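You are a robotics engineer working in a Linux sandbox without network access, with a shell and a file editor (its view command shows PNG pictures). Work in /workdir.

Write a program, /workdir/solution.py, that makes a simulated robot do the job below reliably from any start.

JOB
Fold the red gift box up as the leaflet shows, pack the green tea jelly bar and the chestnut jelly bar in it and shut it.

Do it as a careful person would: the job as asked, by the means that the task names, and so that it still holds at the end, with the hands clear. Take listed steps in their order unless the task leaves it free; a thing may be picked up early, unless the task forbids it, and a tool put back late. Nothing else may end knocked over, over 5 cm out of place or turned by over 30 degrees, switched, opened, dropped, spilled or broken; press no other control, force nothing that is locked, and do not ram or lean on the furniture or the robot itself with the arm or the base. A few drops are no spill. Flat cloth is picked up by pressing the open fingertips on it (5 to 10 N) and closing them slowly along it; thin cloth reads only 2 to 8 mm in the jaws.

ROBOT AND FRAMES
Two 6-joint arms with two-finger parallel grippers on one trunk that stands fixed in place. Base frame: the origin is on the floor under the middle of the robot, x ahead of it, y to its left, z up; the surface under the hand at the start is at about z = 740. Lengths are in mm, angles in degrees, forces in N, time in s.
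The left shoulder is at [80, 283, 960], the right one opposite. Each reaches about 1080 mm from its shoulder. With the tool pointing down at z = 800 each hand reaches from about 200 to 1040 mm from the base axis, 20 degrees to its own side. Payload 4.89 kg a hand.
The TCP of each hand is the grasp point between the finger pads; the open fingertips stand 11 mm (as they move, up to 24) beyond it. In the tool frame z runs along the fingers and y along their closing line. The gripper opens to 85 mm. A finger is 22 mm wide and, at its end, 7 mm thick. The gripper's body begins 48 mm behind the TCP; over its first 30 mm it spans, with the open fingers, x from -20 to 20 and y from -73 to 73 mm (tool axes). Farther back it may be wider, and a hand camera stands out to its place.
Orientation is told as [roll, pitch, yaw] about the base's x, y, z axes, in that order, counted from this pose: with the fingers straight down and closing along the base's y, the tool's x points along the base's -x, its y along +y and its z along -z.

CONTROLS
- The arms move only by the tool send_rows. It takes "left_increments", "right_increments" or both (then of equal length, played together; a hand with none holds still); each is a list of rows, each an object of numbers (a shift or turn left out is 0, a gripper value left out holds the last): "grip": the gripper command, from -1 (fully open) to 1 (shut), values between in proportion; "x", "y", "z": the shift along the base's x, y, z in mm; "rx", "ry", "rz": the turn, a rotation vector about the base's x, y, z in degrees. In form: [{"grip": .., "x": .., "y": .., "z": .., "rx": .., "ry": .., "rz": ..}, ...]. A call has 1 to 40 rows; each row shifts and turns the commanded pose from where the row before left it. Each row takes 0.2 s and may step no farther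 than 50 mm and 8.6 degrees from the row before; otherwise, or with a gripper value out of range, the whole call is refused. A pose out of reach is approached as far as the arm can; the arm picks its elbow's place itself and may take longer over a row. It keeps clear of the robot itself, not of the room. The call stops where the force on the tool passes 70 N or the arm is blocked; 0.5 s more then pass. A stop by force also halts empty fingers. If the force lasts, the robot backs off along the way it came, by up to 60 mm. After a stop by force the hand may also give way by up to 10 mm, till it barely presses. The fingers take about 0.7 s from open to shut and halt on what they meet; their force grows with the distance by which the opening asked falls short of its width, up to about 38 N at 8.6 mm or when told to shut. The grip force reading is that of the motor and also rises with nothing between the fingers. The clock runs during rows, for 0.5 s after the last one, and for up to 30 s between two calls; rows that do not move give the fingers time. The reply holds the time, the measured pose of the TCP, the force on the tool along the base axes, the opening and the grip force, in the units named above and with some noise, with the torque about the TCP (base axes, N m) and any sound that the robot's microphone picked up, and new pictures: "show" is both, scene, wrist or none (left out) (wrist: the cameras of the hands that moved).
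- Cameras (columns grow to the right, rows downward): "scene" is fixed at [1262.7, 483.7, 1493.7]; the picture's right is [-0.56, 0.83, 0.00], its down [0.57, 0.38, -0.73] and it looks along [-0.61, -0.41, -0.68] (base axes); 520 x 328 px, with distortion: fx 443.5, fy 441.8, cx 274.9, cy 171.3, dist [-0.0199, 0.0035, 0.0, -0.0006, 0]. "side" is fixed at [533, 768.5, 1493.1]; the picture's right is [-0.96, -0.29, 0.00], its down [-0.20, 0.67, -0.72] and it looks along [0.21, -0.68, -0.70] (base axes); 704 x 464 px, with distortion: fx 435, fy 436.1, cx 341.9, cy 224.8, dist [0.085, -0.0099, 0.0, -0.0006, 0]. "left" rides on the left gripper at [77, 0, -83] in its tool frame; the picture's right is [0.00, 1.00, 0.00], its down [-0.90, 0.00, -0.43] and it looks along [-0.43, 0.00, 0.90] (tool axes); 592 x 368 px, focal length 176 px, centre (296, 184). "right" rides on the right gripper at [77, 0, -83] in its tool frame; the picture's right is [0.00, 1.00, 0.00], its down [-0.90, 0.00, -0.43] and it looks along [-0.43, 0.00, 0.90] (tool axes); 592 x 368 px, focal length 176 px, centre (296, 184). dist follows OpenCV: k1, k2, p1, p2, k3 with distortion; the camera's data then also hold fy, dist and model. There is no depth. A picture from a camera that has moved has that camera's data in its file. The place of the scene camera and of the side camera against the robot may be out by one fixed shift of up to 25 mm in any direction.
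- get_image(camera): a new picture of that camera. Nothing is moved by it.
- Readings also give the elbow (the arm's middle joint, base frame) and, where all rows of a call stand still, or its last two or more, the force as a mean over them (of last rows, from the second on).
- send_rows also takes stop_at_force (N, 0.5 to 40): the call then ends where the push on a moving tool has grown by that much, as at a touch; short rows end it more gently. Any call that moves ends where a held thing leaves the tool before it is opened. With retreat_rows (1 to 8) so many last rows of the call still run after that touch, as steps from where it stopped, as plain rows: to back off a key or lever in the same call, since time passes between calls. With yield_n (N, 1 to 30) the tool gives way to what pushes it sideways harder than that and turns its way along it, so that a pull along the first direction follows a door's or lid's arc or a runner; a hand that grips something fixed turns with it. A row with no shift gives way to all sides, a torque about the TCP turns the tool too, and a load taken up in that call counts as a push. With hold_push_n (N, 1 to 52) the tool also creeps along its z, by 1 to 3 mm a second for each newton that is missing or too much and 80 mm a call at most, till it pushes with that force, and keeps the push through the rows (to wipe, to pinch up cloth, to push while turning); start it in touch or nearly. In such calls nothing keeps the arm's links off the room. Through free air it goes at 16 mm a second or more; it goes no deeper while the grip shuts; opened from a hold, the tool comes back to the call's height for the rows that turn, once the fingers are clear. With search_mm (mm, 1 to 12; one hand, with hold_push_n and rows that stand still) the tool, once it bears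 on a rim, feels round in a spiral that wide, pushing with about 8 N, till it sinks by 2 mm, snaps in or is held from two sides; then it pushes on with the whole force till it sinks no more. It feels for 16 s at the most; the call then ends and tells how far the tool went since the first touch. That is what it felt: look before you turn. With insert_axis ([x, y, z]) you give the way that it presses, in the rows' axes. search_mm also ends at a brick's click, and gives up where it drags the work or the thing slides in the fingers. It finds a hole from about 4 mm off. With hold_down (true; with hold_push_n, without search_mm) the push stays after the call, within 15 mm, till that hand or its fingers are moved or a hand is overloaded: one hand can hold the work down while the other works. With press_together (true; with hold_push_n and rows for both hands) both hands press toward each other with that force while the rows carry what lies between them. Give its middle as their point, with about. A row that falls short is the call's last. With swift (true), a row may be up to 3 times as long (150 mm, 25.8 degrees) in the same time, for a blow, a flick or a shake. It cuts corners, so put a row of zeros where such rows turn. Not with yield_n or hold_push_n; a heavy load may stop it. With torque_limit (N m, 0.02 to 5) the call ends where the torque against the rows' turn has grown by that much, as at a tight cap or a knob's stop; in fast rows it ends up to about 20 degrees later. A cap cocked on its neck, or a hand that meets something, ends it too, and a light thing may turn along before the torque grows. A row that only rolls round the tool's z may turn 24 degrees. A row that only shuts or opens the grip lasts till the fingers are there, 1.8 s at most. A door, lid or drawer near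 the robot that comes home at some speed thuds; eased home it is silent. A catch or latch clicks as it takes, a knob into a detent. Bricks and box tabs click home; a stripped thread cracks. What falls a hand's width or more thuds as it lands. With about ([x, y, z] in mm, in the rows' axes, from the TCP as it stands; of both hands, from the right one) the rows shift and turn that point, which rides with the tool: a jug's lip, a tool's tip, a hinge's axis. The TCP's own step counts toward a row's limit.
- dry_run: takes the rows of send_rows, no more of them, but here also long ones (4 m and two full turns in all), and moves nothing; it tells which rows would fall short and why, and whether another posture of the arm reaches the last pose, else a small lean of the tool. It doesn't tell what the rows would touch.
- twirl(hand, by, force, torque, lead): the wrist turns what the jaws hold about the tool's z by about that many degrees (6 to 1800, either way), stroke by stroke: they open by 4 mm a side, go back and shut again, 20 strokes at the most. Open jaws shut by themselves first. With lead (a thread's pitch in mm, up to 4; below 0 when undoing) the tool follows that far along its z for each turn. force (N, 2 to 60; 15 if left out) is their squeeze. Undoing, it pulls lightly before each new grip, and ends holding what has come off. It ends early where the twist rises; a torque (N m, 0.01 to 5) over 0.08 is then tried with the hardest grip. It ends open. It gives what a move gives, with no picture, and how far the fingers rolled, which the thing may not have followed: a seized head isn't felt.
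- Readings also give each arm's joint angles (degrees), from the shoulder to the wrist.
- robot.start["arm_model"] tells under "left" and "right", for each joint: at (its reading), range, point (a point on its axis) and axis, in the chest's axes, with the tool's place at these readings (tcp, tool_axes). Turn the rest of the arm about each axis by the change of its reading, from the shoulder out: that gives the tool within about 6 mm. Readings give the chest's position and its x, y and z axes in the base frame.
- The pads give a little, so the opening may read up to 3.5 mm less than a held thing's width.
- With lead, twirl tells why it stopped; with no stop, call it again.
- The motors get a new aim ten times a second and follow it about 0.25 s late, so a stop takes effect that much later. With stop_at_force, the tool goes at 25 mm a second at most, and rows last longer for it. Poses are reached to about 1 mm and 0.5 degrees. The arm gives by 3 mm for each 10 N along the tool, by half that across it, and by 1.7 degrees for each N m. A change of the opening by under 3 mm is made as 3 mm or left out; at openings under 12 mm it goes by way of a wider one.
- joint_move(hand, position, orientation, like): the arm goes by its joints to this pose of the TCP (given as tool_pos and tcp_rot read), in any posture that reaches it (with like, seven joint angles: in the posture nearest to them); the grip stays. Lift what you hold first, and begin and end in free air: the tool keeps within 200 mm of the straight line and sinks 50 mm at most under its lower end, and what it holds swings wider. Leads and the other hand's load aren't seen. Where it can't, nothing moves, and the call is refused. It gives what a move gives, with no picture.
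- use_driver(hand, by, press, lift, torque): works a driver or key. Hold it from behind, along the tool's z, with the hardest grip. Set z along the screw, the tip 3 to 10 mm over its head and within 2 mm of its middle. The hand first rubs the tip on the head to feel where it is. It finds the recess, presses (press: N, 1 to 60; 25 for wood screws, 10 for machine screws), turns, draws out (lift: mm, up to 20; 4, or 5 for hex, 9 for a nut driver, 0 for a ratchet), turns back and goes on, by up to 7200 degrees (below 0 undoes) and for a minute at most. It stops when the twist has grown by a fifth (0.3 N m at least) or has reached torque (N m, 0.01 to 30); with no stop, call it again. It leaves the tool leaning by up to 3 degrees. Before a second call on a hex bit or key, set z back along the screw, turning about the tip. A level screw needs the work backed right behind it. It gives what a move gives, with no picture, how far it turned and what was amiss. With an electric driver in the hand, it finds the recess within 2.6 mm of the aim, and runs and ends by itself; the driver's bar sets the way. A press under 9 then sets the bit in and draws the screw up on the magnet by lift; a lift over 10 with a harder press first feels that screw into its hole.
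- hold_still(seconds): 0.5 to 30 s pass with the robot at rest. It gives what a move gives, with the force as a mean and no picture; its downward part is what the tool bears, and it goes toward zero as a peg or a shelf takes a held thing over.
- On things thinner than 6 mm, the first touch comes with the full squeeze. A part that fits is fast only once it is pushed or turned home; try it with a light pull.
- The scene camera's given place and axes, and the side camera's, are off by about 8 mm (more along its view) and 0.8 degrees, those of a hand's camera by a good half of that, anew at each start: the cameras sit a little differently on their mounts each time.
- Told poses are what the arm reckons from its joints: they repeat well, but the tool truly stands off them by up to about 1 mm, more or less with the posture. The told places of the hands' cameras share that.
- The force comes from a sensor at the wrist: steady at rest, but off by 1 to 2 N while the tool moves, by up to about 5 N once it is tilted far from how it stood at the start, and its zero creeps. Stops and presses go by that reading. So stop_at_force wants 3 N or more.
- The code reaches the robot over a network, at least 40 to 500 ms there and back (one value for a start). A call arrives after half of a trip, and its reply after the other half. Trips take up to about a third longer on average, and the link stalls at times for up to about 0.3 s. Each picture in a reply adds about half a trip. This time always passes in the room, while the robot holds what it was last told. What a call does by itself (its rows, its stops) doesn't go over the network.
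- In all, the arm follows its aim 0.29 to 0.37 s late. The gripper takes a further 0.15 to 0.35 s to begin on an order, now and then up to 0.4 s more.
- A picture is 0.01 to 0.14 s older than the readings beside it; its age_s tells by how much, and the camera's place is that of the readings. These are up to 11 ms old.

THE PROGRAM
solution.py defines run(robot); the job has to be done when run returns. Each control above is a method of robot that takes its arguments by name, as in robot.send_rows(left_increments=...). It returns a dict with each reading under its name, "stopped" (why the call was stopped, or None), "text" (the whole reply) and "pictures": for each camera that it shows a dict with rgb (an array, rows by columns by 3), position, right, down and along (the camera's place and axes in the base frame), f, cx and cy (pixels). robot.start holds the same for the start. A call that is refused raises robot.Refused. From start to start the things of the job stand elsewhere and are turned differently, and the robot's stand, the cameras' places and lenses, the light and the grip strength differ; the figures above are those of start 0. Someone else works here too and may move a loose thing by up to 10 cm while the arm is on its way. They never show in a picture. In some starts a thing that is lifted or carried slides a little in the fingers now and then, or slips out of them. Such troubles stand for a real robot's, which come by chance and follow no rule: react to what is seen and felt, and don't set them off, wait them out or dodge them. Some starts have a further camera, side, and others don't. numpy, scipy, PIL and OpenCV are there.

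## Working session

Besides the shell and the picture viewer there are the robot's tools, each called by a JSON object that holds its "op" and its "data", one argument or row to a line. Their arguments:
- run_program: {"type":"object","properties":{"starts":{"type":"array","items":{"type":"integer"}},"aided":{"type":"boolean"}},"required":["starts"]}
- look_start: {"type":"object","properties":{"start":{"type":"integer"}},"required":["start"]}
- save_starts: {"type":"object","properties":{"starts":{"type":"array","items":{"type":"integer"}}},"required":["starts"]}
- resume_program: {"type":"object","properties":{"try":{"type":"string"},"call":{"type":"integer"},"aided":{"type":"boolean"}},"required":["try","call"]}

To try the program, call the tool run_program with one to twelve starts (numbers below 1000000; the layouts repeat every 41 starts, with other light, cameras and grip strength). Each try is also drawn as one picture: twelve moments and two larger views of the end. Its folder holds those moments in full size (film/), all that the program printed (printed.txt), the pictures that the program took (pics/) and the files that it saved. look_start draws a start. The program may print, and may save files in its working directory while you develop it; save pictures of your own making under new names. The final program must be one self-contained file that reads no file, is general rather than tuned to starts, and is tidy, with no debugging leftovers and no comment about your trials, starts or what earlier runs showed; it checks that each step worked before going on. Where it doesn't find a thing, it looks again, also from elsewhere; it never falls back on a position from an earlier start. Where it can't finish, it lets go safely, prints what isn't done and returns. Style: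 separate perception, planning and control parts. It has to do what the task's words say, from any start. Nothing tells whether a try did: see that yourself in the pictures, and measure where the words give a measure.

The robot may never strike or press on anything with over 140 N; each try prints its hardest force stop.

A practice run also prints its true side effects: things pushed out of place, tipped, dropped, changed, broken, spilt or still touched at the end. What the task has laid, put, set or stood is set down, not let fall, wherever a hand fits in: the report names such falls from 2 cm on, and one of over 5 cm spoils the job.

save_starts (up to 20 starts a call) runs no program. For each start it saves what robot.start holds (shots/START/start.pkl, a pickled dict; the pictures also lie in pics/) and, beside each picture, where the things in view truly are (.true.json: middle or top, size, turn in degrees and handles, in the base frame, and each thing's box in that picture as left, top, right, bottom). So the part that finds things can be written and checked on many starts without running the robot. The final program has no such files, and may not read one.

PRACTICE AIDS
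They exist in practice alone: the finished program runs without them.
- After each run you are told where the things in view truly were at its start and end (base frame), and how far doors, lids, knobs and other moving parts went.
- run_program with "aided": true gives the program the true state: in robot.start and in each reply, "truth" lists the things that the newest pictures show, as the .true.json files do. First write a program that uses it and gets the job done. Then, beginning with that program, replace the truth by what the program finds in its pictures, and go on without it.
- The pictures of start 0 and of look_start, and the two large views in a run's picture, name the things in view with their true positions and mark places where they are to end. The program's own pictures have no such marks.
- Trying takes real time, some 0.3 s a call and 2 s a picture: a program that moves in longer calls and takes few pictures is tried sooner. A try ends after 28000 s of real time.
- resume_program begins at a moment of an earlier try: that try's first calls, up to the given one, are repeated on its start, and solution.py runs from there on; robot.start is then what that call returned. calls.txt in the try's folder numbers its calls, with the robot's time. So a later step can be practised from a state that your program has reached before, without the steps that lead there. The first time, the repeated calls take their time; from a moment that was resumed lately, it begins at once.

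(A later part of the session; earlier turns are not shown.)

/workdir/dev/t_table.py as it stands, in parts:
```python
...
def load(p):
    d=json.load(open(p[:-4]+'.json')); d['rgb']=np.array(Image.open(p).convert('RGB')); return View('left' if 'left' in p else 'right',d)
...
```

View /workdir/runs/056_start28/film.png

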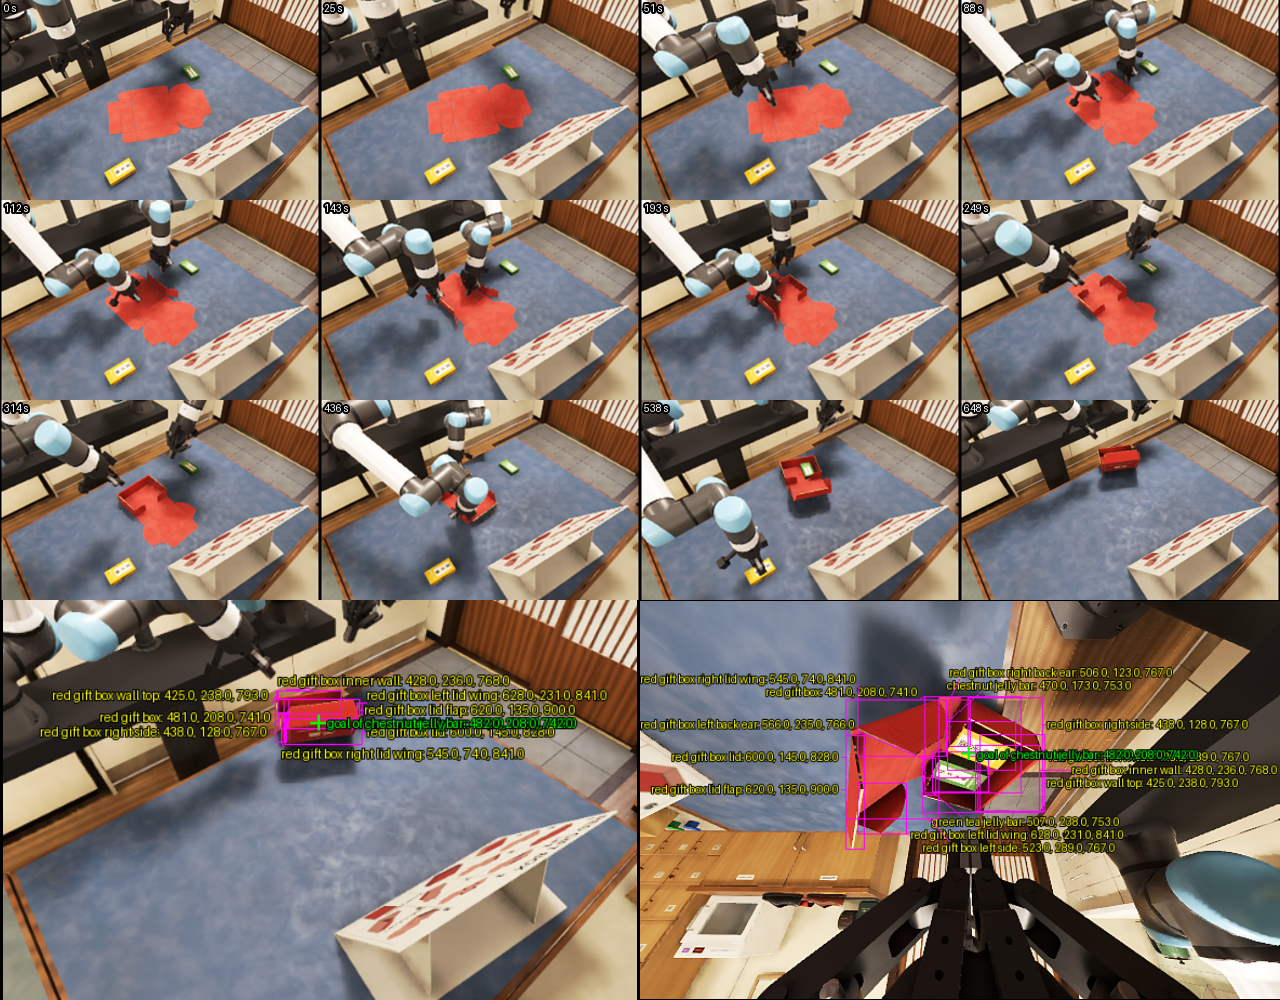

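```bash
cd /workdir && python - <<'E'
import pickle
from PIL import Image
for n in (238,267,311):
    d=pickle.load(open(f'runs/056_start28/look{n}.pkl','rb'))
    print(n,{k:(round(v['now']),round(d['folds'].get(k,0))) for k,v in d['truth'].items() if 'now' in v})
ims=[Image.open(p) for p in ('runs/056_start28/pics/310_left.png','runs/056_start28/pics/311_right.png','runs/056_start15/pics/020_right.png','runs/056_start15/pics/022_right.png')]
W=Image.new('RGB',(1184,736))
for i,im in enumerate(ims): W.paste(im,(592*(i%2),368*(i//2)))
W.save('/tmp/a.png')
E
grep -h -B3 'bar.* none' runs/056_start17/log.txt runs/051_start27/log.txt | cut -c1-160
```

```text
238 {'left wing': (87, 91), 'inner wall': (93, 92), 'left back ear': (88, 89), 'wall top': (86, 87), 'front wall': (90, 88), 'left front ear': (90, 90), 'lid': (-1, -1), 'left side': (89, 87), 'back wall': (27, 27), 'flap': (57, 58), 'right front ear': (90, 90), 'right side': (89, 90), 'right back ear': (90, 92), 'right wing': (87, 90)}
267 {'left wing': (86, 91), 'inner wall': (93, 92), 'left back ear': (88, 89), 'wall top': (86, 87), 'front wall': (90, 88), 'left front ear': (90, 90), 'lid': (-2, -1), 'left side': (91, 87), 'back wall': (25, 27), 'flap': (57, 58), 'right front ear': (90, 90), 'right side': (89, 90), 'right back ear': (89, 92), 'right wing': (86, 90)}
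311 {'left wing': (86, 91), 'inner wall': (93, 92), 'left back ear': (88, 89), 'wall top': (86, 87), 'front wall': (90, 88), 'left front ear': (90, 90), 'lid': (-2, -1), 'left side': (91, 87), 'back wall': (25, 27), 'flap': (57, 58), 'right front ear': (90, 90), 'right side': (89, 90), 'right back ear': (89, 92), 'right wing': (86, 90)}
  bar254 green [689.3 350.9] -90.4 a=0.80 err[ 4.3 -0.1] -0.4
255 t=517.2 l[3] [688.4, 350.6, 794.3] F[-0.5, 0.7, 0.7] g72.0/0.2 (r F[0.7, -0.5, 0.2]) 
256 get_image {'camera': 'left'}
  bar256 green none
--
261 t=528.9 l[11] [572.0, 33.5, 959.6] F[0.1, 0.2, -0.5] g85.2/0.1 (r F[0.4, -0.3, -0.1]) 
262 t=530.6 l[4] [571.6, 33.2, 899.7] F[0.4, -0.3, 1.0] g85.2/0.1 (r F[0.7, -0.3, 0.3]) 
263 get_image {'camera': 'left'}
  bar263 green none
--
  bar259 green [620.7 306.2] -90.2 a=0.81 err[-2.3  1.2] -0.2
260 t=518.4 l[3] [620.6, 306.3, 794.7] F[-0.3, 0.1, 0.1] g72.4/0.1 (r F[0.3, -0.7, -1.7]) 
261 get_image {'camera': 'left'}
  bar261 green none
--
304 t=602.4 (l F[-1.1, 0.1, -0.6]) r[4] [561.6, -35.2, 899.1] F[-0.2, 0.0, -0.8] g85.2/0.1 
305 get_image {'camera': 'right'}
  bar305 green [572.9  34.9] -94.5 a=1.58 err[ 2.9 -0.1] 0.5
  bar305 yellow noneTraceback (most recent call last):
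  File "<stdin>", line 6, in <module>
    fp = builtins.open(filename, "rb")
FileNotFoundError: [Errno 2] No such file or directory: 'runs/056_start28/pics/310_left.png'
```

View /tmp/a.png

```text
The path /tmp/a.png does not exist. Please provide a valid path.
```

```bash
cd /workdir; ls; ls dev; wc -l src/*.py; ls runs/056_start15 runs/056_start15/pics | head -100
```

```text
__pycache__
dev
log.txt
pics
runs
shots
solution.py
src
start0
70_tray_aided_v1.py
70_tray_aided_v2.py
arm.py
build.sh
common.py
dbg.py
geo.py
handview.py
lib0.py
m1.png
m2.png
mk.sh
mkt.sh
mosaic.py
ortho.py
sheet.py
solution_055.py
src_046
src_048
src_051
sub.py
t_bar.py
t_looks.py
t_mask.py
t_perc.py
t_reach.py
t_reach2.py
t_table.py
   61 src/10_base.py
   63 src/20_shapes.py
  283 src/30_sight.py
  324 src/40_plan.py
  132 src/50_hands.py
  534 src/60_job.py
   17 src/70_run.py
 1414 total
runs/056_start15:
calls.txt
film
film.png
log.txt
look017.pkl
look026.pkl
look035.pkl
look044.pkl
look053.pkl
look062.pkl
look071.pkl
look080.pkl
look089.pkl
look098.pkl
look107.pkl
look116.pkl
look125.pkl
pics
printed.txt
solution.py
state1.txt

runs/056_start15/pics:
000_left.json
000_left.png
000_right.json
000_right.png
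000_scene.json
000_scene.png
000_side.json
000_side.png
003_left.json
003_left.png
004_right.json
004_right.png
007_left.json
007_left.png
008_right.json
008_right.png
011_left.json
011_left.png
012_right.json
012_right.png
020_left.json
020_left.png
021_right.json
021_right.png
024_right.json
024_right.png
027_right.json
027_right.png
031_left.json
031_left.png
032_right.json
032_right.png
035_right.json
035_right.png
038_right.json
038_right.png
042_left.json
042_left.png
043_right.json
043_right.png
046_right.json
046_right.png
049_right.json
049_right.png
053_left.json
053_left.png
054_right.json
054_right.png
057_right.json
057_right.png
060_right.json
060_right.png
064_left.json
064_left.png
065_right.json
065_right.png
068_right.json
068_right.png
071_right.json
071_right.png
075_left.json
075_left.png
076_right.json
076_right.png
079_right.json
079_right.png
082_right.json
082_right.png
086_left.json
086_left.png
087_right.json
087_right.png
090_right.json
090_right.png
093_right.json
093_right.png
```

```bash
cd /workdir; cat src/10_base.py src/20_shapes.py
```

```text
"""Folds the red gift box, packs the two jelly bars in it and shuts it.

Parts: the shapes of the things, perception, planning, control, and the job that ties them together.
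Lengths are in mm, angles in degrees, forces in N.
"""
import re

import cv2
import numpy as np
from scipy import ndimage
from scipy.spatial.transform import Rotation

HAND = {-1: "left", 1: "right"}         # by side: the sign of x in the box frame
UP = np.array([0.0, 0.0, 1.0])
DOWN = np.diag([-1.0, 1.0, -1.0])       # tool axes at roll = pitch = yaw = 0
ROUGH_TABLE_HEIGHT = 740.0              # until it is seen and felt
GIVE = 0.3                              # mm for each N along the tool


class Failed(Exception):
    """A step did not work."""


def vec(*values):
    return np.array(values, float)


def sin(degrees):
    return np.sin(np.radians(degrees))


def cos(degrees):
    return np.cos(np.radians(degrees))


def wrap(degrees, period=360.0):
    return (degrees + period / 2) % period - period / 2


def turn(degrees):
    """Rotation matrix about z."""
    return vec((cos(degrees), -sin(degrees), 0), (sin(degrees), cos(degrees), 0), (0, 0, 1))


class Frame:
    """A level frame: origin in base coordinates and yaw."""

    def __init__(self, origin, yaw):
        self.origin, self.yaw = np.array(origin, float), float(yaw)
        self.axes = turn(yaw)

    def to_base(self, points):
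        return np.asarray(points, float) @ self.axes.T + self.origin

    def from_base(self, points):
        return (np.asarray(points, float) - self.origin) @ self.axes

    def pose(self, point, axes, tool_point, *gap):
        """The TCP pose that puts tool_point at point, with the jaws' opening if one is given."""
        axes = self.axes @ axes
        return (self.to_base(point) - axes @ tool_point, axes, *gap)


# ======================================================================================
# The things. Box frame: origin under the middle of the box's floor, x to its right,
# y toward the lid, z up. A fold's angle is 0 when flat and grows as it is folded in.
# ======================================================================================

CARD = 1.5
BAR = vec(52, 100, 23)
BARS = {-1: ("green tea jelly bar", "green"), 1: ("chestnut jelly bar", "yellow")}


def _across(*half):
    """An outline that is the same on both sides, from its right half."""
    return list(half) + [(-x, y) for x, y in reversed(half)]


# name: (the panel it hangs on, a point of its crease, the way it lies from there, its outline when flat)
PANELS = {
    "floor": (None, (0, 0), (0, 0), _across((91, -64.5), (91, 64.5))),
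    "front wall": ("floor", (0, -64.5), (0, -1), _across((91, -116.5), (91, -64.5))),
    "wall top": ("front wall", (0, -116.5), (0, -1), _across((88.5, -121.5), (91, -116.5))),
    "inner wall": ("wall top", (0, -121.5), (0, -1), _across((86.3, -172), (88.5, -121.5))),
    "back wall": ("floor", (0, 64.5), (0, 1), _across((91, 64.5), (91, 116.6))),
    "lid": ("back wall", (0, 116.6), (0, 1), _across((87.5, 116.6), (87.5, 238.7))),
    "flap": ("lid", (0, 238.7), (0, 1), _across((84.7, 238.7), (71.5, 283.5))),
}
for _side, _name in HAND.items():
    for _panel, (_parent, *_plan) in {
        "side": ("floor", (91, 0), (1, 0), (91, -62.25), (143, -62.25), (143, 62.25), (91, 62.25)),
        "front ear": (_name + " side", (0, -62.25), (0, -1),
                      (92.5, -122.7), (132.7, -122.7), (142, -101), (142, -62.25), (92.5, -62.25)),
        "back ear": (_name + " side", (0, 62.25), (0, 1),
                     (92.5, 62.25), (142, 62.25), (142, 98), (132.7, 119.5), (92.5, 119.5)),
        "wing": ("lid", (87.5, 0), (1, 0), (87.5, 120), (103, 125.5), (114, 137), (124, 152), (133.5, 174),
                 (133.5, 216.7), (87.5, 235.3)),
        "tab": ("inner wall", (0, -172), (0, -1), (33, -173.7), (67, -173.7), (67, -165), (33, -165)),
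    }.items():
        _crease, _way, *_outline = [(_side * x, y) for x, y in _plan]
        PANELS[f"{_name} {_panel}"] = (_parent, _crease, _way, _outline)


def slab(outline, thickness):
    return vec(*[(x, y, z) for z in (0, thickness) for x, y in outline])


def box_parts(folds):
    """The corners of each panel in the box frame, for the angles of the folds."""
    placed, parts = {None: (np.eye(3), np.zeros(3))}, []
    for name, (parent, crease, (dx, dy), outline) in PANELS.items():
        axes, shift = placed[parent]
        if folds.get(name):
            hinge = vec(*crease, CARD / 2)
            bend = Rotation.from_rotvec(folds[name] * vec(dy, -dx, 0), degrees=True).as_matrix()
            axes, shift = axes @ bend, shift + axes @ (hinge - bend @ hinge)
        placed[name] = axes, shift
        parts.append(slab(outline, CARD) @ axes.T + shift)
    return parts


def bar_parts(_folds=None):
    x, y = BAR[:2] / 2
    return [slab(_across((x, -y), (x, y)), BAR[2])]
```

```bash
cd /workdir; cat src/30_sight.py
```

```text
# ======================================================================================
# Perception: the known shapes are fitted to the outlines that the hand cameras see.
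# ======================================================================================

class View:
    """One picture of a hand's camera, sorted by colour."""

    def __init__(self, hand, picture):
        self.hand = hand
        self.position = vec(*picture["position"])
        self.axes = np.stack([picture[key] for key in ("right", "down", "along")], 1)
        self.focal, self.middle = picture["f"], vec(picture["cx"], picture["cy"]) - 0.5
        self.rgb = np.asarray(picture["rgb"], np.float32)
        red, green, blue = cv2.split(cv2.GaussianBlur(self.rgb, (0, 0), 0.7))
        total = red + green + blue + 30
        blueness = (blue - red) / total
        bluish = blueness[(blueness > 0.01) & (total > 250)]
        blueness -= (np.median(bluish) if len(bluish) > 2000 else 0.08) - 0.1       # takes the colour cast out
        self.masks = {
            "red": ((red - 2 * green + blue) / total > 0.08) & (blueness < -0.12),
            "green": ((green - red) / total > 0.03) & ((green - blue) / total > 0.06),
            "yellow": ((green - blue) / total > 0.13) & (red > green) & (red < 2 * green - blue),
            "mat": (blueness > 0.045) & (blue > green) & (total > 90),
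            "hand": (blueness < 0.005) & (total < 230),
        }

    def camera(self, mount):
        """Place and axes, with the mount's error (a shift and a small turn) taken out."""
        return (self.position + self.axes @ mount[:3],
                self.axes @ Rotation.from_rotvec(mount[3:], degrees=True).as_matrix())

    def project(self, points, mount):
        position, axes = self.camera(mount)
        seen = (points - position) @ axes
        return self.middle + self.focal * seen[..., :2] / np.maximum(seen[..., 2:], 10.0)

    def votes(self, colour):
        """For each pixel: 1 where it shows that colour, -1 where it shows what the thing would hide."""
        behind = self.masks["mat"] if colour == "red" else self.masks["mat"] | self.masks["red"]
        return self.masks[colour].astype(np.float32) - behind


def sample(image, pixels):
    pixels = pixels.astype(np.float32)
    return cv2.remap(image, pixels[..., 0], pixels[..., 1], cv2.INTER_LINEAR)


def paint(shape, outlines):
    """A mask of the convex hulls of the outlines, given as (column, row)."""
    mask = np.zeros(shape, np.uint8)
    for outline in outlines:
        cv2.fillConvexPoly(mask, cv2.convexHull(np.round(16 * outline).astype(np.int32)), 1, shift=4)
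    return mask


def outline_marks(view, outlines, colour, reach):
    """Looks for the thing's edge across its expected outline.

    Gives for each edge point found the corners it lies between, how far between them, the outline's
    normal and the point itself; and at how many places the outline was looked for.
    """
    covered = paint(view.rgb.shape[:2], outlines).astype(np.float32)
    ends, shares, normals, first = [], [], [], 0
    for outline in outlines:
        hull = cv2.convexHull(outline.astype(np.float32), returnPoints=False)[:, 0]
        for a, b in zip(hull, np.roll(hull, -1)):
            along = outline[b] - outline[a]
            length = np.linalg.norm(along)
            if 5 < length < 1000:
                for share in np.linspace(2.5 / length, 1 - 2.5 / length, int(length / 3)):
                    ends.append((first + a, first + b))
                    shares.append([share])
                    normals.append(vec(along[1], -along[0]) / length)
        first += len(outline)
    ends, shares = np.array(ends, int).reshape(-1, 2), np.reshape(shares, (-1, 1))
    normals, corners = np.reshape(normals, (-1, 2)), np.concatenate(outlines)
    points = corners[ends[:, 0]] * (1 - shares) + corners[ends[:, 1]] * shares
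    free = np.all((points > 4) & (points < vec(*covered.shape[::-1]) - 5), 1)
    if not free.any():
        return ends[free], shares[free], normals[free], points[free], 0
    free &= sample(covered, points[:, None] + normals[:, None] * vec(1.8, 3, 5)[:, None]).max(1) < 0.5
    ends, shares, normals, points = ends[free], shares[free], normals[free], points[free]
    if not free.any():
        return ends, shares, normals, points, 0

    steps = np.arange(-reach - 2.5, reach + 2.6, 0.5)
    lines = points[:, None] + normals[:, None] * steps[:, None]
    shown, hand = view.masks[colour], view.masks["hand"]
    votes = sample(shown.astype(np.float32) - (~shown & ~hand), lines)
    beyond = sample((~shown & (~hand | view.masks["red"])).astype(np.float32), lines) > 0.6
    tint = sample(view.rgb @ TINTS[colour].astype(np.float32), lines)
    inner, outer = slice(None, -10), slice(10, None)
    drop = (tint[:, 3:-7] - tint[:, 7:-3]) * (votes[:, inner] > 0.5) * beyond[:, outer]
    best = np.argmax(drop * (1 - 0.4 * np.abs(steps[5:-5]) / reach), 1)
    found = drop[np.arange(len(best)), best] > 10
    edge = np.take_along_axis(tint, best[:, None] + np.arange(11), 1)
    inside = np.clip((edge - edge[:, -1:]) / np.maximum(edge[:, :1] - edge[:, -1:], 1), 0, 1)
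    offsets = steps[best] + 0.5 * (inside.sum(1) - 0.5)
    marks = ends, shares, normals, points + normals * offsets[:, None]
    return (*(values[found] for values in marks), int(np.count_nonzero(np.all(votes[:, (0, -1)], 1))))


TINTS = {"red": vec(1, 0, -1), "green": vec(-0.5, 1, -0.5), "yellow": vec(0, 1, -1)}
CELL = 4.0                              # of the maps of the table top


def map_cells(middle, reach):
    """A square of points on the table top, rows along x and columns along y."""
    steps = np.arange(-int(reach / CELL), int(reach / CELL) + 1) * CELL
    return middle + np.stack([*np.meshgrid(steps, steps, indexing="ij"), np.zeros((len(steps),) * 2)], -1)


class Eyes:
    """Finds the table, the box and the bars; knows the table's height and how the cameras sit."""

    def __init__(self, table_height):
        self.height = table_height
        self.mounts = {hand: np.zeros(6) for hand in HAND.values()}
        self.agreement = 0.0            # of the last outline fitted

    def _mapped(self, view, image, cells):
        return sample(image.astype(np.float32), view.project(cells, self.mounts[view.hand]))

    def _outlines(self, view, parts, frame):
        return [view.project(frame.to_base(part), self.mounts[view.hand]) for part in parts]

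    def search(self, views, parts, colour, middle, reach, yaws, within=None):
        """The frame, up to `reach` from the middle, whose shape covers most of that colour."""
        middle, shapes = vec(*middle[:2], self.height), {}
        for view in views:
            camera = view.camera(self.mounts[view.hand])[0] - middle
            for yaw in yaws:
                turned = [part @ turn(yaw).T for part in parts]
                shapes[view, yaw] = [(camera + (part - camera) * camera[2] / (camera[2] - part[:, 2:]))[:, 1::-1] / CELL
                                     for part in turned]
        half = min(150, int(max(np.abs(outline).max() for shape in shapes.values() for outline in shape)) + 1)
        cells = map_cells(middle, reach + half * CELL)
        maps = {view: self._mapped(view, view.votes(colour), cells) for view in views}
        places = cells[half:-half, half:-half]
        best = 0.0, None
        for yaw in yaws:
            stencils = {view: paint((2 * half + 1,) * 2, [outline + half for outline in shapes[view, yaw]])
                        for view in views}
            scores = sum(cv2.matchTemplate(maps[view], stencil.astype(np.float32), cv2.TM_CCORR)
                         for view, stencil in stencils.items())
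            if within:
                scores = scores * within(places)
            if scores.max() > best[0]:
                best = scores.max(), Frame(places[np.unravel_index(scores.argmax(), scores.shape)], yaw)
        return best[1]

    def _fit(self, views, colour, model, values, spreads, reaches):
        """Adjusts the values of model(values) -> (parts in the base frame, mounts) to the edges seen.

        Gives them with the share of the visible outline that agrees.
        """
        first, values, agreeing, tried = vec(*values), vec(*values), 0, 0
        for reach in reaches:
            parts, mounts = model(values)
            marks = [outline_marks(view, [view.project(part, mounts[view.hand]) for part in parts], colour, reach)
                     for view in views]

            def misses(trial):
                parts, mounts = model(trial)
                corners, gaps = np.concatenate(parts), []
                for view, (ends, shares, normals, points, _) in zip(views, marks):
                    pixels = view.project(corners, mounts[view.hand])
                    expected = pixels[ends[:, 0]] * (1 - shares) + pixels[ends[:, 1]] * shares
                    gaps.append(np.sum((expected - points) * normals, 1))
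                return np.concatenate(gaps)

            gaps = misses(values)
            slopes = np.stack([(misses(values + 0.05 * unit) - gaps) / 0.05 for unit in np.eye(len(values))], 1)
            step, stiffness = np.zeros(len(values)), 1 / vec(*spreads) ** 2
            for _ in range(8):
                weights = 1 / (1 + ((gaps + slopes @ step) * 6 / reach) ** 2)
                step = -np.linalg.solve(slopes.T @ (slopes * weights[:, None]) + np.diag(stiffness),
                                        slopes.T @ (gaps * weights) + stiffness * (values - first))
            values = values + step
            agreeing, tried = np.count_nonzero(np.abs(gaps + slopes @ step) < 1.2), sum(m[-1] for m in marks)
        return values, agreeing / max(tried, 25)

    def calibrate(self, views, frame, felt=False):
        """Learns the cameras' mounts and, unless it was felt, the table's height from the flat blank."""
        flat = box_parts({})

        def model(values):
            placed = Frame((*values[:2], values[3]), values[2])
            return [placed.to_base(part) for part in flat], dict(zip(HAND.values(), values[4:].reshape(2, 6)))

        values = [*frame.origin[:2], frame.yaw, self.height, *np.concatenate(list(self.mounts.values()))]
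        spreads = [100, 100, 30, 0.01 if felt else 20] + 2 * [3, 3, 3, 0.4, 0.4, 0.4]
        values, agreement = self._fit(views, "red", model, values, spreads, (12, 8, 5, 3, 3))
        if agreement < 0.65:
            return None
        self.height, self.mounts = values[3], model(values)[1]
        return Frame((*values[:2], self.height), values[2])

    def refine(self, views, shape, colour, frame, folds, loose=()):
        """Fits the frame and the folds named; gives None where the outline does not agree."""
        def model(values):
            placed = Frame((*values[:2], self.height), values[2])
            return [placed.to_base(part) for part in shape({**folds, **dict(zip(loose, values[3:]))})], self.mounts

        values = [*frame.origin[:2], frame.yaw] + [folds.get(name, 0.0) for name in loose]
        values, agreement = self._fit(views, colour, model, values, [30, 30, 10] + [2] * len(loose), (8, 5, 3, 3))
        self.agreement = agreement
        if agreement < 0.55:
            return None
        folds.update(zip(loose, values[3:]))
        return Frame((*values[:2], self.height), values[2])

    def _likeliest_angle(self, views, frame, folds, name):
        """Tries a fold at all angles; keeps the expected one unless the pictures speak against it."""
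        expected, votes = folds.get(name, 0.0), [view.votes("red") for view in views]

        def score(angle):
            parts = box_parts({**folds, name: angle})
            return sum(float(np.sum(vote * paint(vote.shape, self._outlines(view, parts, frame))))
                       for view, vote in zip(views, votes)) - 1.5 * abs(angle - expected)
        return max([expected, *range(-50 if "ear" in name else 0, 131, 10)], key=score)

    def box(self, views, frame, folds, unsure=()):
        """Finds the box near where it was; corrects the angles in `folds` that are named as unsure."""
        for reach, yaws in ((24, range(-6, 7, 3)), (140, range(-45, 46, 3))):
            found = self.search(views, box_parts(folds), "red", frame.origin, reach, frame.yaw + vec(*yaws))
            if found is None:
                continue
            angles = dict(folds)
            found = self.refine(views, box_parts, "red", found, angles) or found
            for name in unsure:
                angles[name] = self._likeliest_angle(views, found, angles, name)
            found = self.refine(views, box_parts, "red", found, angles, unsure)
            if found and (self.agreement > 0.8 or reach > 100):
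                folds.update(angles)
                return found
        return None

    def bar(self, views, colour, middle, reach, within=None, rough=False):
        """Finds a bar that lies flat or, if rough, just where its colour is."""
        yaws = np.arange(-180, 0, 7.5)
        found = self.search(views, bar_parts(), colour, middle, reach, yaws, within)
        found = found and self.search(views, bar_parts(), colour, found.origin, 60, yaws, within)
        return found if rough else found and self.refine(views, bar_parts, colour, found, {})

    def table(self, views, blank):
        """Maps the free part of the table top: the mat, and what lies flat or small on it."""
        middle = vec(700, 0, self.height)
        cells = map_cells(middle, 720)
        mat = np.max([self._mapped(view, view.masks["mat"], cells) for view in views], 0) > 0.5
        mat = ndimage.binary_opening(mat, iterations=2)
        free = mat | (paint(mat.shape, [(blank.to_base(part) - cells[0, 0])[:, 1::-1] / CELL
                                        for part in box_parts({})]) > 0)
        labels, _ = ndimage.label(ndimage.binary_closing(free, iterations=2))
        free = labels == np.bincount(labels[labels > 0], minlength=1).argmax()
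        free = ndimage.binary_fill_holes(ndimage.binary_closing(free, np.ones((13, 13))))
        return Table(cells[0, 0], free)


class Table:
    """Where on the table top there is room."""

    def __init__(self, corner, free):
        self.corner = corner
        self.clearance = CELL * ndimage.distance_transform_edt(np.pad(free, 1))[1:-1, 1:-1]
        starts = free.argmax(0)
        first = int(np.median(starts[free.any(0)]))
        self.near = corner[0] + CELL * first
        beyond = ~free[first + 40:]
        self.ends = np.where(free[first + 40], self.near + CELL * (39 + beyond.argmax(0)), np.inf)

    def _index(self, values, axis):
        return np.clip(np.round((values - self.corner[axis]) / CELL).astype(int), 0, len(self.ends) - 1)

    def room(self, points):
        """How far points lie from the table's edge and from what stands on it."""
        return self.clearance[self._index(points[..., 0], 0), self._index(points[..., 1], 1)]

    def far(self, ys):
        """How far along x the table is free at each y."""
        return self.ends[self._index(ys, 1)]
```

```bash
cd /workdir; cat src/40_plan.py src/50_hands.py
```

```text
# ======================================================================================
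# Planning: where the box is to lie, and the paths of the hands. A path is a list of
# (TCP position, tool axes[, opening]) in the base frame. Nothing here moves the robot.
# ======================================================================================

SQUARE = -90.0                          # the box's yaw with its front toward the robot
EASY_X = 590.0                          # where both hands get at the box best
SHOULDER = vec(80, 283, 960)            # the left one
UPRIGHT_REACH = 850.0                   # from it, of a hand that points straight down at a bar
SLOT, BESIDE = 35.0, 195.0              # from the box's middle: a bar in its place, and with room round it outside
RIGHT, BACK = vec(1, 0, 0), vec(0, 1, 0)


def tip(gap=0.0):
    """The point between the fingertips' ends, in the tool frame, at an opening."""
    return vec(0, 0, np.sqrt(57.5 ** 2 - (gap / 2 - 5.7) ** 2) - 33.2)


TIP = tip()


def tool_axes(camera, up=UP):
    """Tool axes with the fingers pointing against `up` and the camera toward `camera`."""
    z = -np.asarray(up, float) / np.linalg.norm(up)
    x = camera - z * (camera @ z)
    x = x / np.linalg.norm(x)
    return np.stack([x, np.cross(z, x), z], 1)


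def outward(side, lean=0.0):
    """Tool axes in the box frame, with the camera and the lean toward the hand's own side."""
    return tool_axes(side * RIGHT, vec(side * sin(lean), 0, cos(lean)))


def overview_pose(side, x, height, y=220):
    return vec(x, -side * y, height + 390), DOWN, 85


def look_pose(side, middle):
    return Frame(middle, SQUARE).pose((side * 110, 0, 215), outward(side, 30), TIP, 0)


def reaching_pose(side, point):
    """The shut fingers on a point, leaning toward their shoulder so as to reach far."""
    return Frame(point, 0).pose((0, 0, 0), tool_axes(vec(-0.3, -side, 0), vec(-0.25, -0.15 * side, 1)), TIP, 0)


class Places:
    """Where the box lies for each stage, between the table's edge and what stands behind."""

    def __init__(self, table, height):
        def behind(y):
            return table.far(y + np.arange(-100, 101, CELL)).min()

        y = max(np.arange(-60, 61, 20), key=lambda y: min(behind(y) - table.near, 500) - 0.2 * abs(y))
        near, far = table.near, behind(y)
        if far - near > 478:
            tray = min(max(EASY_X, near + 190), far - 298)
        else:
            tray = min(near + 139, far - 298)   # the inner wall's edge stands well out over the table's
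        lid = min(far - 365, max(EASY_X - 55, near + 38))
        shut = max(lid, min(EASY_X - 30, far - 275))
        self.tray, self.lid, self.shut = (Frame((x, y, height), SQUARE) for x in (tray, lid, shut))


def blank_rim():
    """Points along the convex outline of the flat blank."""
    corners = cv2.convexHull(np.concatenate(box_parts({}))[:, :2].astype(np.float32))[:, 0]
    rim = np.concatenate([np.linspace(a, b, 12) for a, b in zip(corners, np.roll(corners, -1, 0))])
    return np.pad(rim, ((0, 0), (0, 1)))


def sweep(start, goal, table):
    """The frames through which the flat blank is slid and turned to the goal."""
    middle, rim, angle = vec(0, 55, 0), blank_rim(), wrap(goal.yaw - start.yaw)
    angle += np.clip(0.4 * angle, -9, 9)    # the fingertips slip a little
    frames, near = [start], min(table.near, goal.to_base(rim)[:, 0].min())
    for share in np.linspace(0, 1, int(abs(angle) / 8) + 3)[1:]:
        yaw = start.yaw + share * angle
        origin = (1 - share) * start.to_base(middle) + share * goal.to_base(middle) - turn(yaw) @ middle
        points = Frame(origin, yaw).to_base(rim)
        origin[0] += min(max(0.0, near - points[:, 0].min()), (table.far(points[:, 1]) - points[:, 0]).min() - 15)
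        frames.append(Frame(origin, yaw))
    return frames


def sweep_paths(frames):
    """The paths of both hands' fingertips on the blank, for one stroke; half way they lie abreast."""
    if abs(frames[-1].yaw - frames[0].yaw) > 110:
        frames = frames[:len(frames) // 2 + 1]
    to_box = frames[len(frames) // 2].axes.T
    return {hand: [reaching_pose(side, frame.to_base(to_box @ vec(0, -104 * side, CARD))) for frame in frames]
            for side, hand in HAND.items()}


def raised(path, height):
    return [(position + height * UP, *rest) for position, *rest in path]


def leeway(points, frames, places):
    """How far points keep from the blank on its way and from where the fingers work beside the box."""
    gaps = []
    for frame, width in [(frame, 143) for frame in frames] + [(places.tray, 190), (places.lid, 190)]:
        beyond = np.abs(frame.from_base(points)[..., :2] - (0, 55)) - (width, 229)
        gaps.append(np.linalg.norm(np.maximum(beyond, 0), axis=-1))
    return np.min(gaps, 0)


def parking_place(side, bar, frames, places, table):
    """The nearest place on the bar's own side where it is out of the way."""
    spots = map_cells(places.tray.to_base((side * 400, 30, 0)), 170)[::2, ::2].reshape(-1, 3)
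    cost = (np.linalg.norm(spots - bar.origin, axis=1) + 10 * np.maximum(0, 90 - leeway(spots, frames, places))
            + 20 * np.maximum(0, 70 - table.room(spots)))
    return Frame(spots[cost.argmin()], SQUARE)


def as_gripped(side, bar):
    """The bar's frame, turned by half a turn where that takes the camera away from the table's middle."""
    easy = SQUARE + 35 * side
    return Frame(bar.origin, easy + wrap(bar.yaw - easy, 180))


def bar_pose(bar, height, *gap):
    """The hand on a bar whose underside is that high."""
    return bar.pose((0, 0, 8 + height), tool_axes(-BACK), tip(BAR[0]), *gap)


def bar_slot(box, side):
    return Frame(box.to_base((side * SLOT, 2, 0)), box.yaw)


def in_box(bar, box):
    return np.all(np.abs(box.from_base(bar.origin)[:2]) < (91, 64))


def easier_place(side, bar, box, walls, askew):
    """Where to drag a bar that is too far off, too close to a wall or askew; None if it can be gripped."""
    def around(x, y):
        return box.from_base(bar.to_base(slab(_across((x, -y), (x, y)), 0)))[:, :2]

    from_shoulder = (bar.origin - SHOULDER * (1, -side, 1)) * (1, 1, 0)
    distance, (x, y, _) = np.linalg.norm(from_shoulder), box.from_base(bar.origin)
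    if distance > UPRIGHT_REACH:
        return bar.origin - from_shoulder * (1 - (UPRIGHT_REACH - 50) / distance)
    if walls and in_box(bar, box):
        hemmed_in = side * x < 28 or np.any(np.abs(around(39, 11) - (0, 2)) > (86, 57))
        return bar_slot(box, side).origin if askew or hemmed_in else None
    hemmed_in = walls and np.all(np.abs(around(75, 20) - (0, 85)) < (95, 155), 1).any()
    return box.to_base((np.sign(x) * max(BESIDE, abs(x) + 40), y, 0)) if askew or hemmed_in else None


def fence_path(box, side):
    """A hand goes down beside the box, so that it stays where it is while a bar is dragged in it."""
    return [reaching_pose(side, box.to_base((side * x, 0, z))) for x, z in ((135, 190), (125, 20), (106, 20))]


def carry_path(bar, box, side):
    """Takes a bar low over the table to the box, and over its wall to above its place."""
    def abreast(x, height):
        return bar_pose(Frame(box.to_base((x, 2, 0)), box.yaw), height)

    start, slot = box.from_base(bar.origin)[0], side * SLOT
    if in_box(bar, box):
        return [bar_pose(bar, 12), abreast(slot, 12)]
    beside = np.sign(start) * BESIDE
    return [bar_pose(bar, 12), abreast(np.sign(start) * max(abs(start), BESIDE), 12), abreast(beside, 12),
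            abreast(beside, 66), abreast(slot, 66)]


class Panel:
    """The paths that raise a panel lying on the table, with the narrow face of the shut fingers."""

    def __init__(self, box, edge, out, depth):
        self.box, self.edge, self.out, self.depth = box, vec(*edge, 0), out, depth
        self.axes, self.lead, self.clear = tool_axes(out), TIP - vec(11, 0, 0), depth + 35

    def at(self, beyond, height):
        return self.box.pose(self.edge + beyond * self.out + height * UP, self.axes, self.lead, 0)

    def on_arc(self, angle, short, sink=0.0):
        """The fingertip at an angle round the crease, that much short of the panel's edge."""
        radius = self.depth - short
        return self.at(radius * cos(angle) - self.depth, radius * sin(angle) - sink)

    def flick(self, top):
        """Lifts the edge by friction until the crease gives, so that it stays a little off the table."""
        return [self.at(self.depth * (cos(a) - 1) - 4.5 + 1.5 * a / top, self.depth * sin(a))
                for a in (0, 3, 9, *np.linspace(16, top, int(top / 8) - 1))]

    def fold(self, peak):
        """Folds the raised panel over to the peak, for card springs back by about half."""
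        path = [self.at(4, 1), self.at(-1.8, 1)] + [self.on_arc(a, 2, 6) for a in (12, 17, 23, 30, 37, 45)]
        path += [self.on_arc(60, 8, 3), self.on_arc(75, 11)]
        path += [self.on_arc(a, 8, -1) for a in np.arange(90, peak, 15)] + [self.on_arc(peak, 7, -1)] * 2
        return path + [self.on_arc(a, 7, -2) for a in np.arange(peak - 20, 80, -20)] + [
            self.at(30 - self.depth, self.depth + 12), self.at(30 - self.depth, self.clear)]


def ear_path(box, side, end, stand):
    """Folds an ear (end: -1 front, 1 back) of a side that stands at that angle.

    The jaws turn it in like a fork, then pinch it against the side to set the crease.
    """
    up, inward = vec(side * cos(stand), 0, sin(stand)), vec(-side * sin(stand), 0, cos(stand))
    hinge, away = vec(side * 91, end * 62.25, CARD / 2), end * BACK

    def jaws(beyond, inside, height, gap, twist):
        axes = tool_axes(-away * cos(twist) - inward * sin(twist), up)
        return box.pose(hinge + height * up + beyond * away + inside * inward, axes, TIP, gap)

    def fork(angle, height=28, gap=5):
        return jaws(42 * cos(angle), 42 * sin(angle), height, gap, angle)

    def tongs(beyond, gap, clear=6, height=26):
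        return jaws(beyond, gap / 2 - clear, height, gap, 90 - 90 * end)

    path = [jaws(31, -17, 85, 62, 14), jaws(31, -17, 28, 62, 14), jaws(33, -12, 28, 42, 14), jaws(36, -5, 28, 26, 14),
            jaws(39, 3, 28, 14, 14), fork(14), fork(14)]
    path += [fork(a) for a in (*range(21, 125, 8), *range(125, 70, -8))]
    path += [fork(70, 28, 20), fork(70, 80, 20), tongs(47, 53, 17, 80)]
    path += [tongs(47, 53, 17), tongs(20, 53, 17), tongs(0, 53, 17), tongs(-12, 44, 15), tongs(-24, 32, 9)]
    path += [tongs(-28, 24, 5), tongs(-28, 16, 3)] + [tongs(-28, 10, 1)] * 5
    path += [tongs(-28, 18, 1), tongs(-28, 26, 0), tongs(-28, 34, 0), tongs(-20, 42, 0), tongs(0, 42, 1),
             tongs(18, 42, 3), tongs(18, 42, 3, 85)]
    return path


FRONT_GAP = 46                          # of the jaws that bring the front wall up


def front_path(box):
    """The right hand folds the raised inner wall over, brings the front wall up and turns to straddle it."""
    corner = tip(FRONT_GAP) + vec(-11, -FRONT_GAP / 2 - 3.5, 0)

    def at(y, z, camera=-BACK):
        return box.pose((29, y, z), tool_axes(camera), corner, FRONT_GAP)

    def on_arc(angle, radius, sink):
        return at(-119 - radius * cos(angle), radius * sin(angle) - sink)

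    def on_inner_wall(wall):
        y, z = vec(-64.5, CARD / 2) + sum(length * vec(-cos(wall + angle), sin(wall + angle))
                                          for length, angle in ((52, 0), (5, 15), (36, 83)))
        return at(y, z)

    path = [at(-178, 8), at(-178, 3), at(-171, 3)] + [on_arc(a, 51, 6) for a in (12, 17, 23, 30, 37, 45)]
    path += [on_arc(60, 44, 3), on_arc(75, 39, 0), on_arc(88, 38, 0)]
    return path + [on_inner_wall(a) for a in np.linspace(16, 90, 14)] + [at(-25, 62), at(-25, 62, RIGHT)]


def creased_front_path(box, start):
    """Brings up a front wall that has sprung back to that angle, with the lower finger of leaning jaws."""
    def at(wall, lean, above=0.0):
        axes = tool_axes(RIGHT, vec(0, -sin(lean), cos(lean)))
        point = (40, -66 - 46 * cos(wall), 46 * sin(wall) + above)
        return box.pose(point, axes, tip(FRONT_GAP) + (0, FRONT_GAP / 2, 0), FRONT_GAP)

    start = max(start - 25, 12)
    return [at(start, 38, 110), at(start, 38)] + [at(wall, 38) for wall in np.linspace(start, 90, 10)] + [at(90, 0)]


def straddle_path(box, stages):
    """The right hand's jaws across the front wall, from (outer finger's y, inner finger's y, height)."""
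    return [box.pose((40, (outer + inner) / 2, z), outward(1), tip(inner - outer), inner - outer)
            for outer, inner, z in stages for _ in range(2)]


def ridge_pose(box, height, x=-55):
    """The left hand's shut fingers across the top of the front wall, tipped so as to bear on the inner wall."""
    return box.pose((x, -60, height), tool_axes(-BACK, vec(-0.5, 0.18, 1)), TIP + (0, 7, 0), 0)


def lid_point(x, wall, lid, along, inside=0.0):
    """A point of the lid, for the folds of the back wall and of the lid."""
    def ray(angle):
        return vec(0, cos(angle), sin(angle))
    return vec(x, 64.5, CARD / 2) + 52.1 * ray(wall) + along * ray(wall + lid) + inside * ray(wall + lid + 90)


def wing_pose(box, wall, gap, above=0.0):
    """The right hand on the right wing, which serves as a handle for the back wall.

    It starts leaning away from the robot, the less the farther off the box is.
    """
    slope = np.interp(box.origin[0], (400, 590), (48, 68)) + 0.93 * wall
    point = lid_point(87.5, wall, 0, 62, 15) + above * UP
    return box.pose(point, tool_axes(-BACK, vec(0, cos(slope), sin(slope))), TIP, gap)


def lid_pose(box, wall, lid, along=82, x=68):
    """The right hand's shut fingers, from the side, against the lid's outer face."""
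    axes = tool_axes(-BACK, vec(sin(60), 0, cos(60)))
    normal = vec(0, sin(wall + lid), -cos(wall + lid))
    depth = min(axes @ vec(a, b, -c) @ normal for a in (-11, 11) for b in (-7, 7) for c in (0, 22))
    return box.pose(lid_point(x, wall, lid, along, depth - CARD / 2), axes, TIP, 0)


def lid_paths(box, wall, lid):
    """The right hand goes beside the open lid; then under it, to stand the back wall up and tip the lid over.

    The fingers bear near the lid's crease, or the wings would catch on the ears, and slide outward only
    once the lid leans well over, or they would lift the box.
    """
    wall, lid = np.clip(wall, 26, 80), np.clip(lid, 15, 45)
    near = np.interp(lid, (20, 35), (28, 8))
    stages = [(wall - 6, 0, 35), *np.linspace((wall + 10, lid, near), (90, lid, near), 11),
              *np.linspace((90, lid, near), (90, 56, 24), 9), *np.linspace((90, 56, 24), (90, 60, 82), 7)]
    entry = lid_pose(box, *stages[0], x=130)
    return raised([entry], 130) + [entry], [lid_pose(box, *stage) for stage in stages]


def stop_pose(box, off=0.0, height=30):
    """The left hand's shut fingers against the front wall, in line with the right hand's push."""
    return box.pose((60, -65.5 - off, height), tool_axes(-BACK, vec(0, -0.65, 1)), TIP - (11, 0, 0), 0)


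def tuck_pose(box, lid, flap, along=30, off=0.0):
    """The left hand's shut fingers against the flap's outer face."""
    angle = 90 + lid + flap
    point = (lid_point(-5, 90, lid, 122.1) + along * vec(0, cos(angle), sin(angle))
             + (CARD / 2 + off) * vec(0, sin(angle), -cos(angle)))
    return box.pose(point, tool_axes(-BACK, vec(-0.1, -0.5, 1)), TIP - (11, 0, 0), 0)


# ======================================================================================
# Control: paths become rows for the arms.
# ======================================================================================

def between(start, path, step, turn_step):
    """Fills a path of (position, axes[, opening]) with poses one row apart."""
    (here, axes), poses = start, []
    for there, new_axes, *gap in path:
        twist = Rotation.from_matrix(new_axes @ axes.T).as_rotvec(degrees=True)
        count = int(max(1, np.ceil(np.linalg.norm(there - here) / step - 1e-6),
                        np.ceil(np.linalg.norm(twist) / turn_step - 1e-6)))
        for part in np.arange(1, count + 1) / count:
            turned = Rotation.from_rotvec(part * twist, degrees=True).as_matrix() @ axes
            poses.append((here + part * (there - here), turned, *gap))
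        here, axes = there, new_axes
    return poses


def rows_along(start, poses):
    (here, axes), rows = start, []
    for there, new_axes, *gap in poses:
        twist = Rotation.from_matrix(new_axes @ axes.T).as_rotvec(degrees=True)
        rows.append(dict(zip(("x", "y", "z", "rx", "ry", "rz"), map(float, (*(there - here), *twist)))))
        if gap:
            rows[-1]["grip"] = float(np.clip(1 - gap[0] / 42.5, -1, 1))
        here, axes = there, new_axes
    return rows


class Hands:
    """Turns paths into rows and keeps track of what the arms were told."""

    def __init__(self, robot):
        self.robot, self.reply = robot, robot.start
        self.aim = {hand: self.pose(hand) for hand in HAND.values()}
        self.clicks = 0

    def pose(self, hand):
        tilt = Rotation.from_euler("xyz", self.reply[hand + "_tcp_rot"], degrees=True)
        return vec(*self.reply[hand + "_tool_pos"]), tilt.as_matrix() @ DOWN

    def point(self, hand, tool_point):
        position, axes = self.pose(hand)
        return position + axes @ tool_point

    def force(self, hand):
        return vec(*self.reply[hand + "_wrist_force"])

    def gap(self, hand):
        return self.reply[hand + "_finger_gap"]

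    def move_both(self, paths, step=45.0, turn_step=8.4, rest=0, settle=False, restarts=3, exact=True, **options):
        """Plays a path for each hand named; tells whether a touch ended it.

        With settle the path ends in free air, and the next one starts from the pose measured there.
        Card that leaves the jaws ends a call; the path is then taken up again, that many times.
        Without exact it may end as near as the arm gets.
        """
        rest = max(rest, 2 * settle)
        left = {hand: between(self.aim[hand], path, step, turn_step) for hand, path in paths.items()}
        while True:
            count = min(40, max(map(len, left.values())) + rest)
            rows = {hand + "_increments": (rows_along(self.aim[hand], poses) + [{"x": 0.0}] * 40)[:count]
                    for hand, poses in left.items()}
            self.reply = self.robot.send_rows(**rows, **options)
            self.clicks += str(self.reply.get("heard", "")).count("click")
            stopped = self.reply["stopped"] or ""
            if "left the tool" in stopped and restarts:
                restarts -= 1
                done = int(re.search(r"row (\d+)", stopped).group(1))
                self.aim.update({hand: self.pose(hand) for hand in paths})
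                left = {hand: between(self.aim[hand], poses[min(done, len(poses)) - 1:], step, turn_step)
                        for hand, poses in left.items()}
                continue
            if stopped:
                self.aim.update({hand: self.pose(hand) for hand in paths})
                if "stop_at_force" in options:
                    return True
                raise Failed("the arm met something: " + stopped)
            short = [str(why) for key, why in self.reply.items() if "out of reach" in key]
            if short:
                self.aim.update({hand: self.pose(hand) for hand in paths})
                if exact:
                    raise Failed("the arm cannot get there: " + short[0])
                return False
            for hand, poses in left.items():
                if poses:
                    self.aim[hand] = poses[:count][-1][:2]
                self._follow(hand, options.get("hold_push_n"), options.get("insert_axis"))
            left = {hand: poses[count:] for hand, poses in left.items()}
            if not any(left.values()):
                break
        if settle:
            self.aim.update({hand: self.pose(hand) for hand in paths})
        return False

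    def _follow(self, hand, push, way):
        """Corrects the aim where the robot crept on by itself or fell short."""
        (aim, axes), there = self.aim[hand], self.pose(hand)[0]
        if push:
            way = vec(*way)
            give = (0.15 + 0.15 * (way @ axes[:, 2]) ** 2) * max(0.0, -self.force(hand) @ way)
            self.aim[hand] = (aim + way * ((there - aim) @ way + give), axes)

    def move(self, hand, path, **options):
        return self.move_both({hand: path}, **options)

    def shift(self, hand, by, **options):
        here, axes = self.aim[hand]
        return self.move(hand, [(here + by, axes)], **options)

    def touch(self, hand, by, force=3.0):
        """Moves slowly till the hand meets something; tells whether it did."""
        axes = self.aim[hand][1]
        met = self.shift(hand, by, step=2.0, stop_at_force=force)
        self.aim[hand] = (self.aim[hand][0], axes)
        return met

    def push(self, hand, way, newtons, path=(), rest=0, **options):
        """Keeps up a push along `way` while the hand follows the path."""
        self.move(hand, path, rest=rest, hold_push_n=newtons, insert_axis=[float(v) for v in way], **options)
        return -self.force(hand) @ way

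    def press(self, hand, newtons):
        """Presses straight down and keeps pressing while the other hand works."""
        return self.push(hand, -UP, newtons, rest=5, hold_down=True)

    def pictures(self, hands):
        """A new picture from each of these hands, which are at rest."""
        return [View(hand, self.robot.get_image(camera=hand)["pictures"][hand]) for hand in hands]
```

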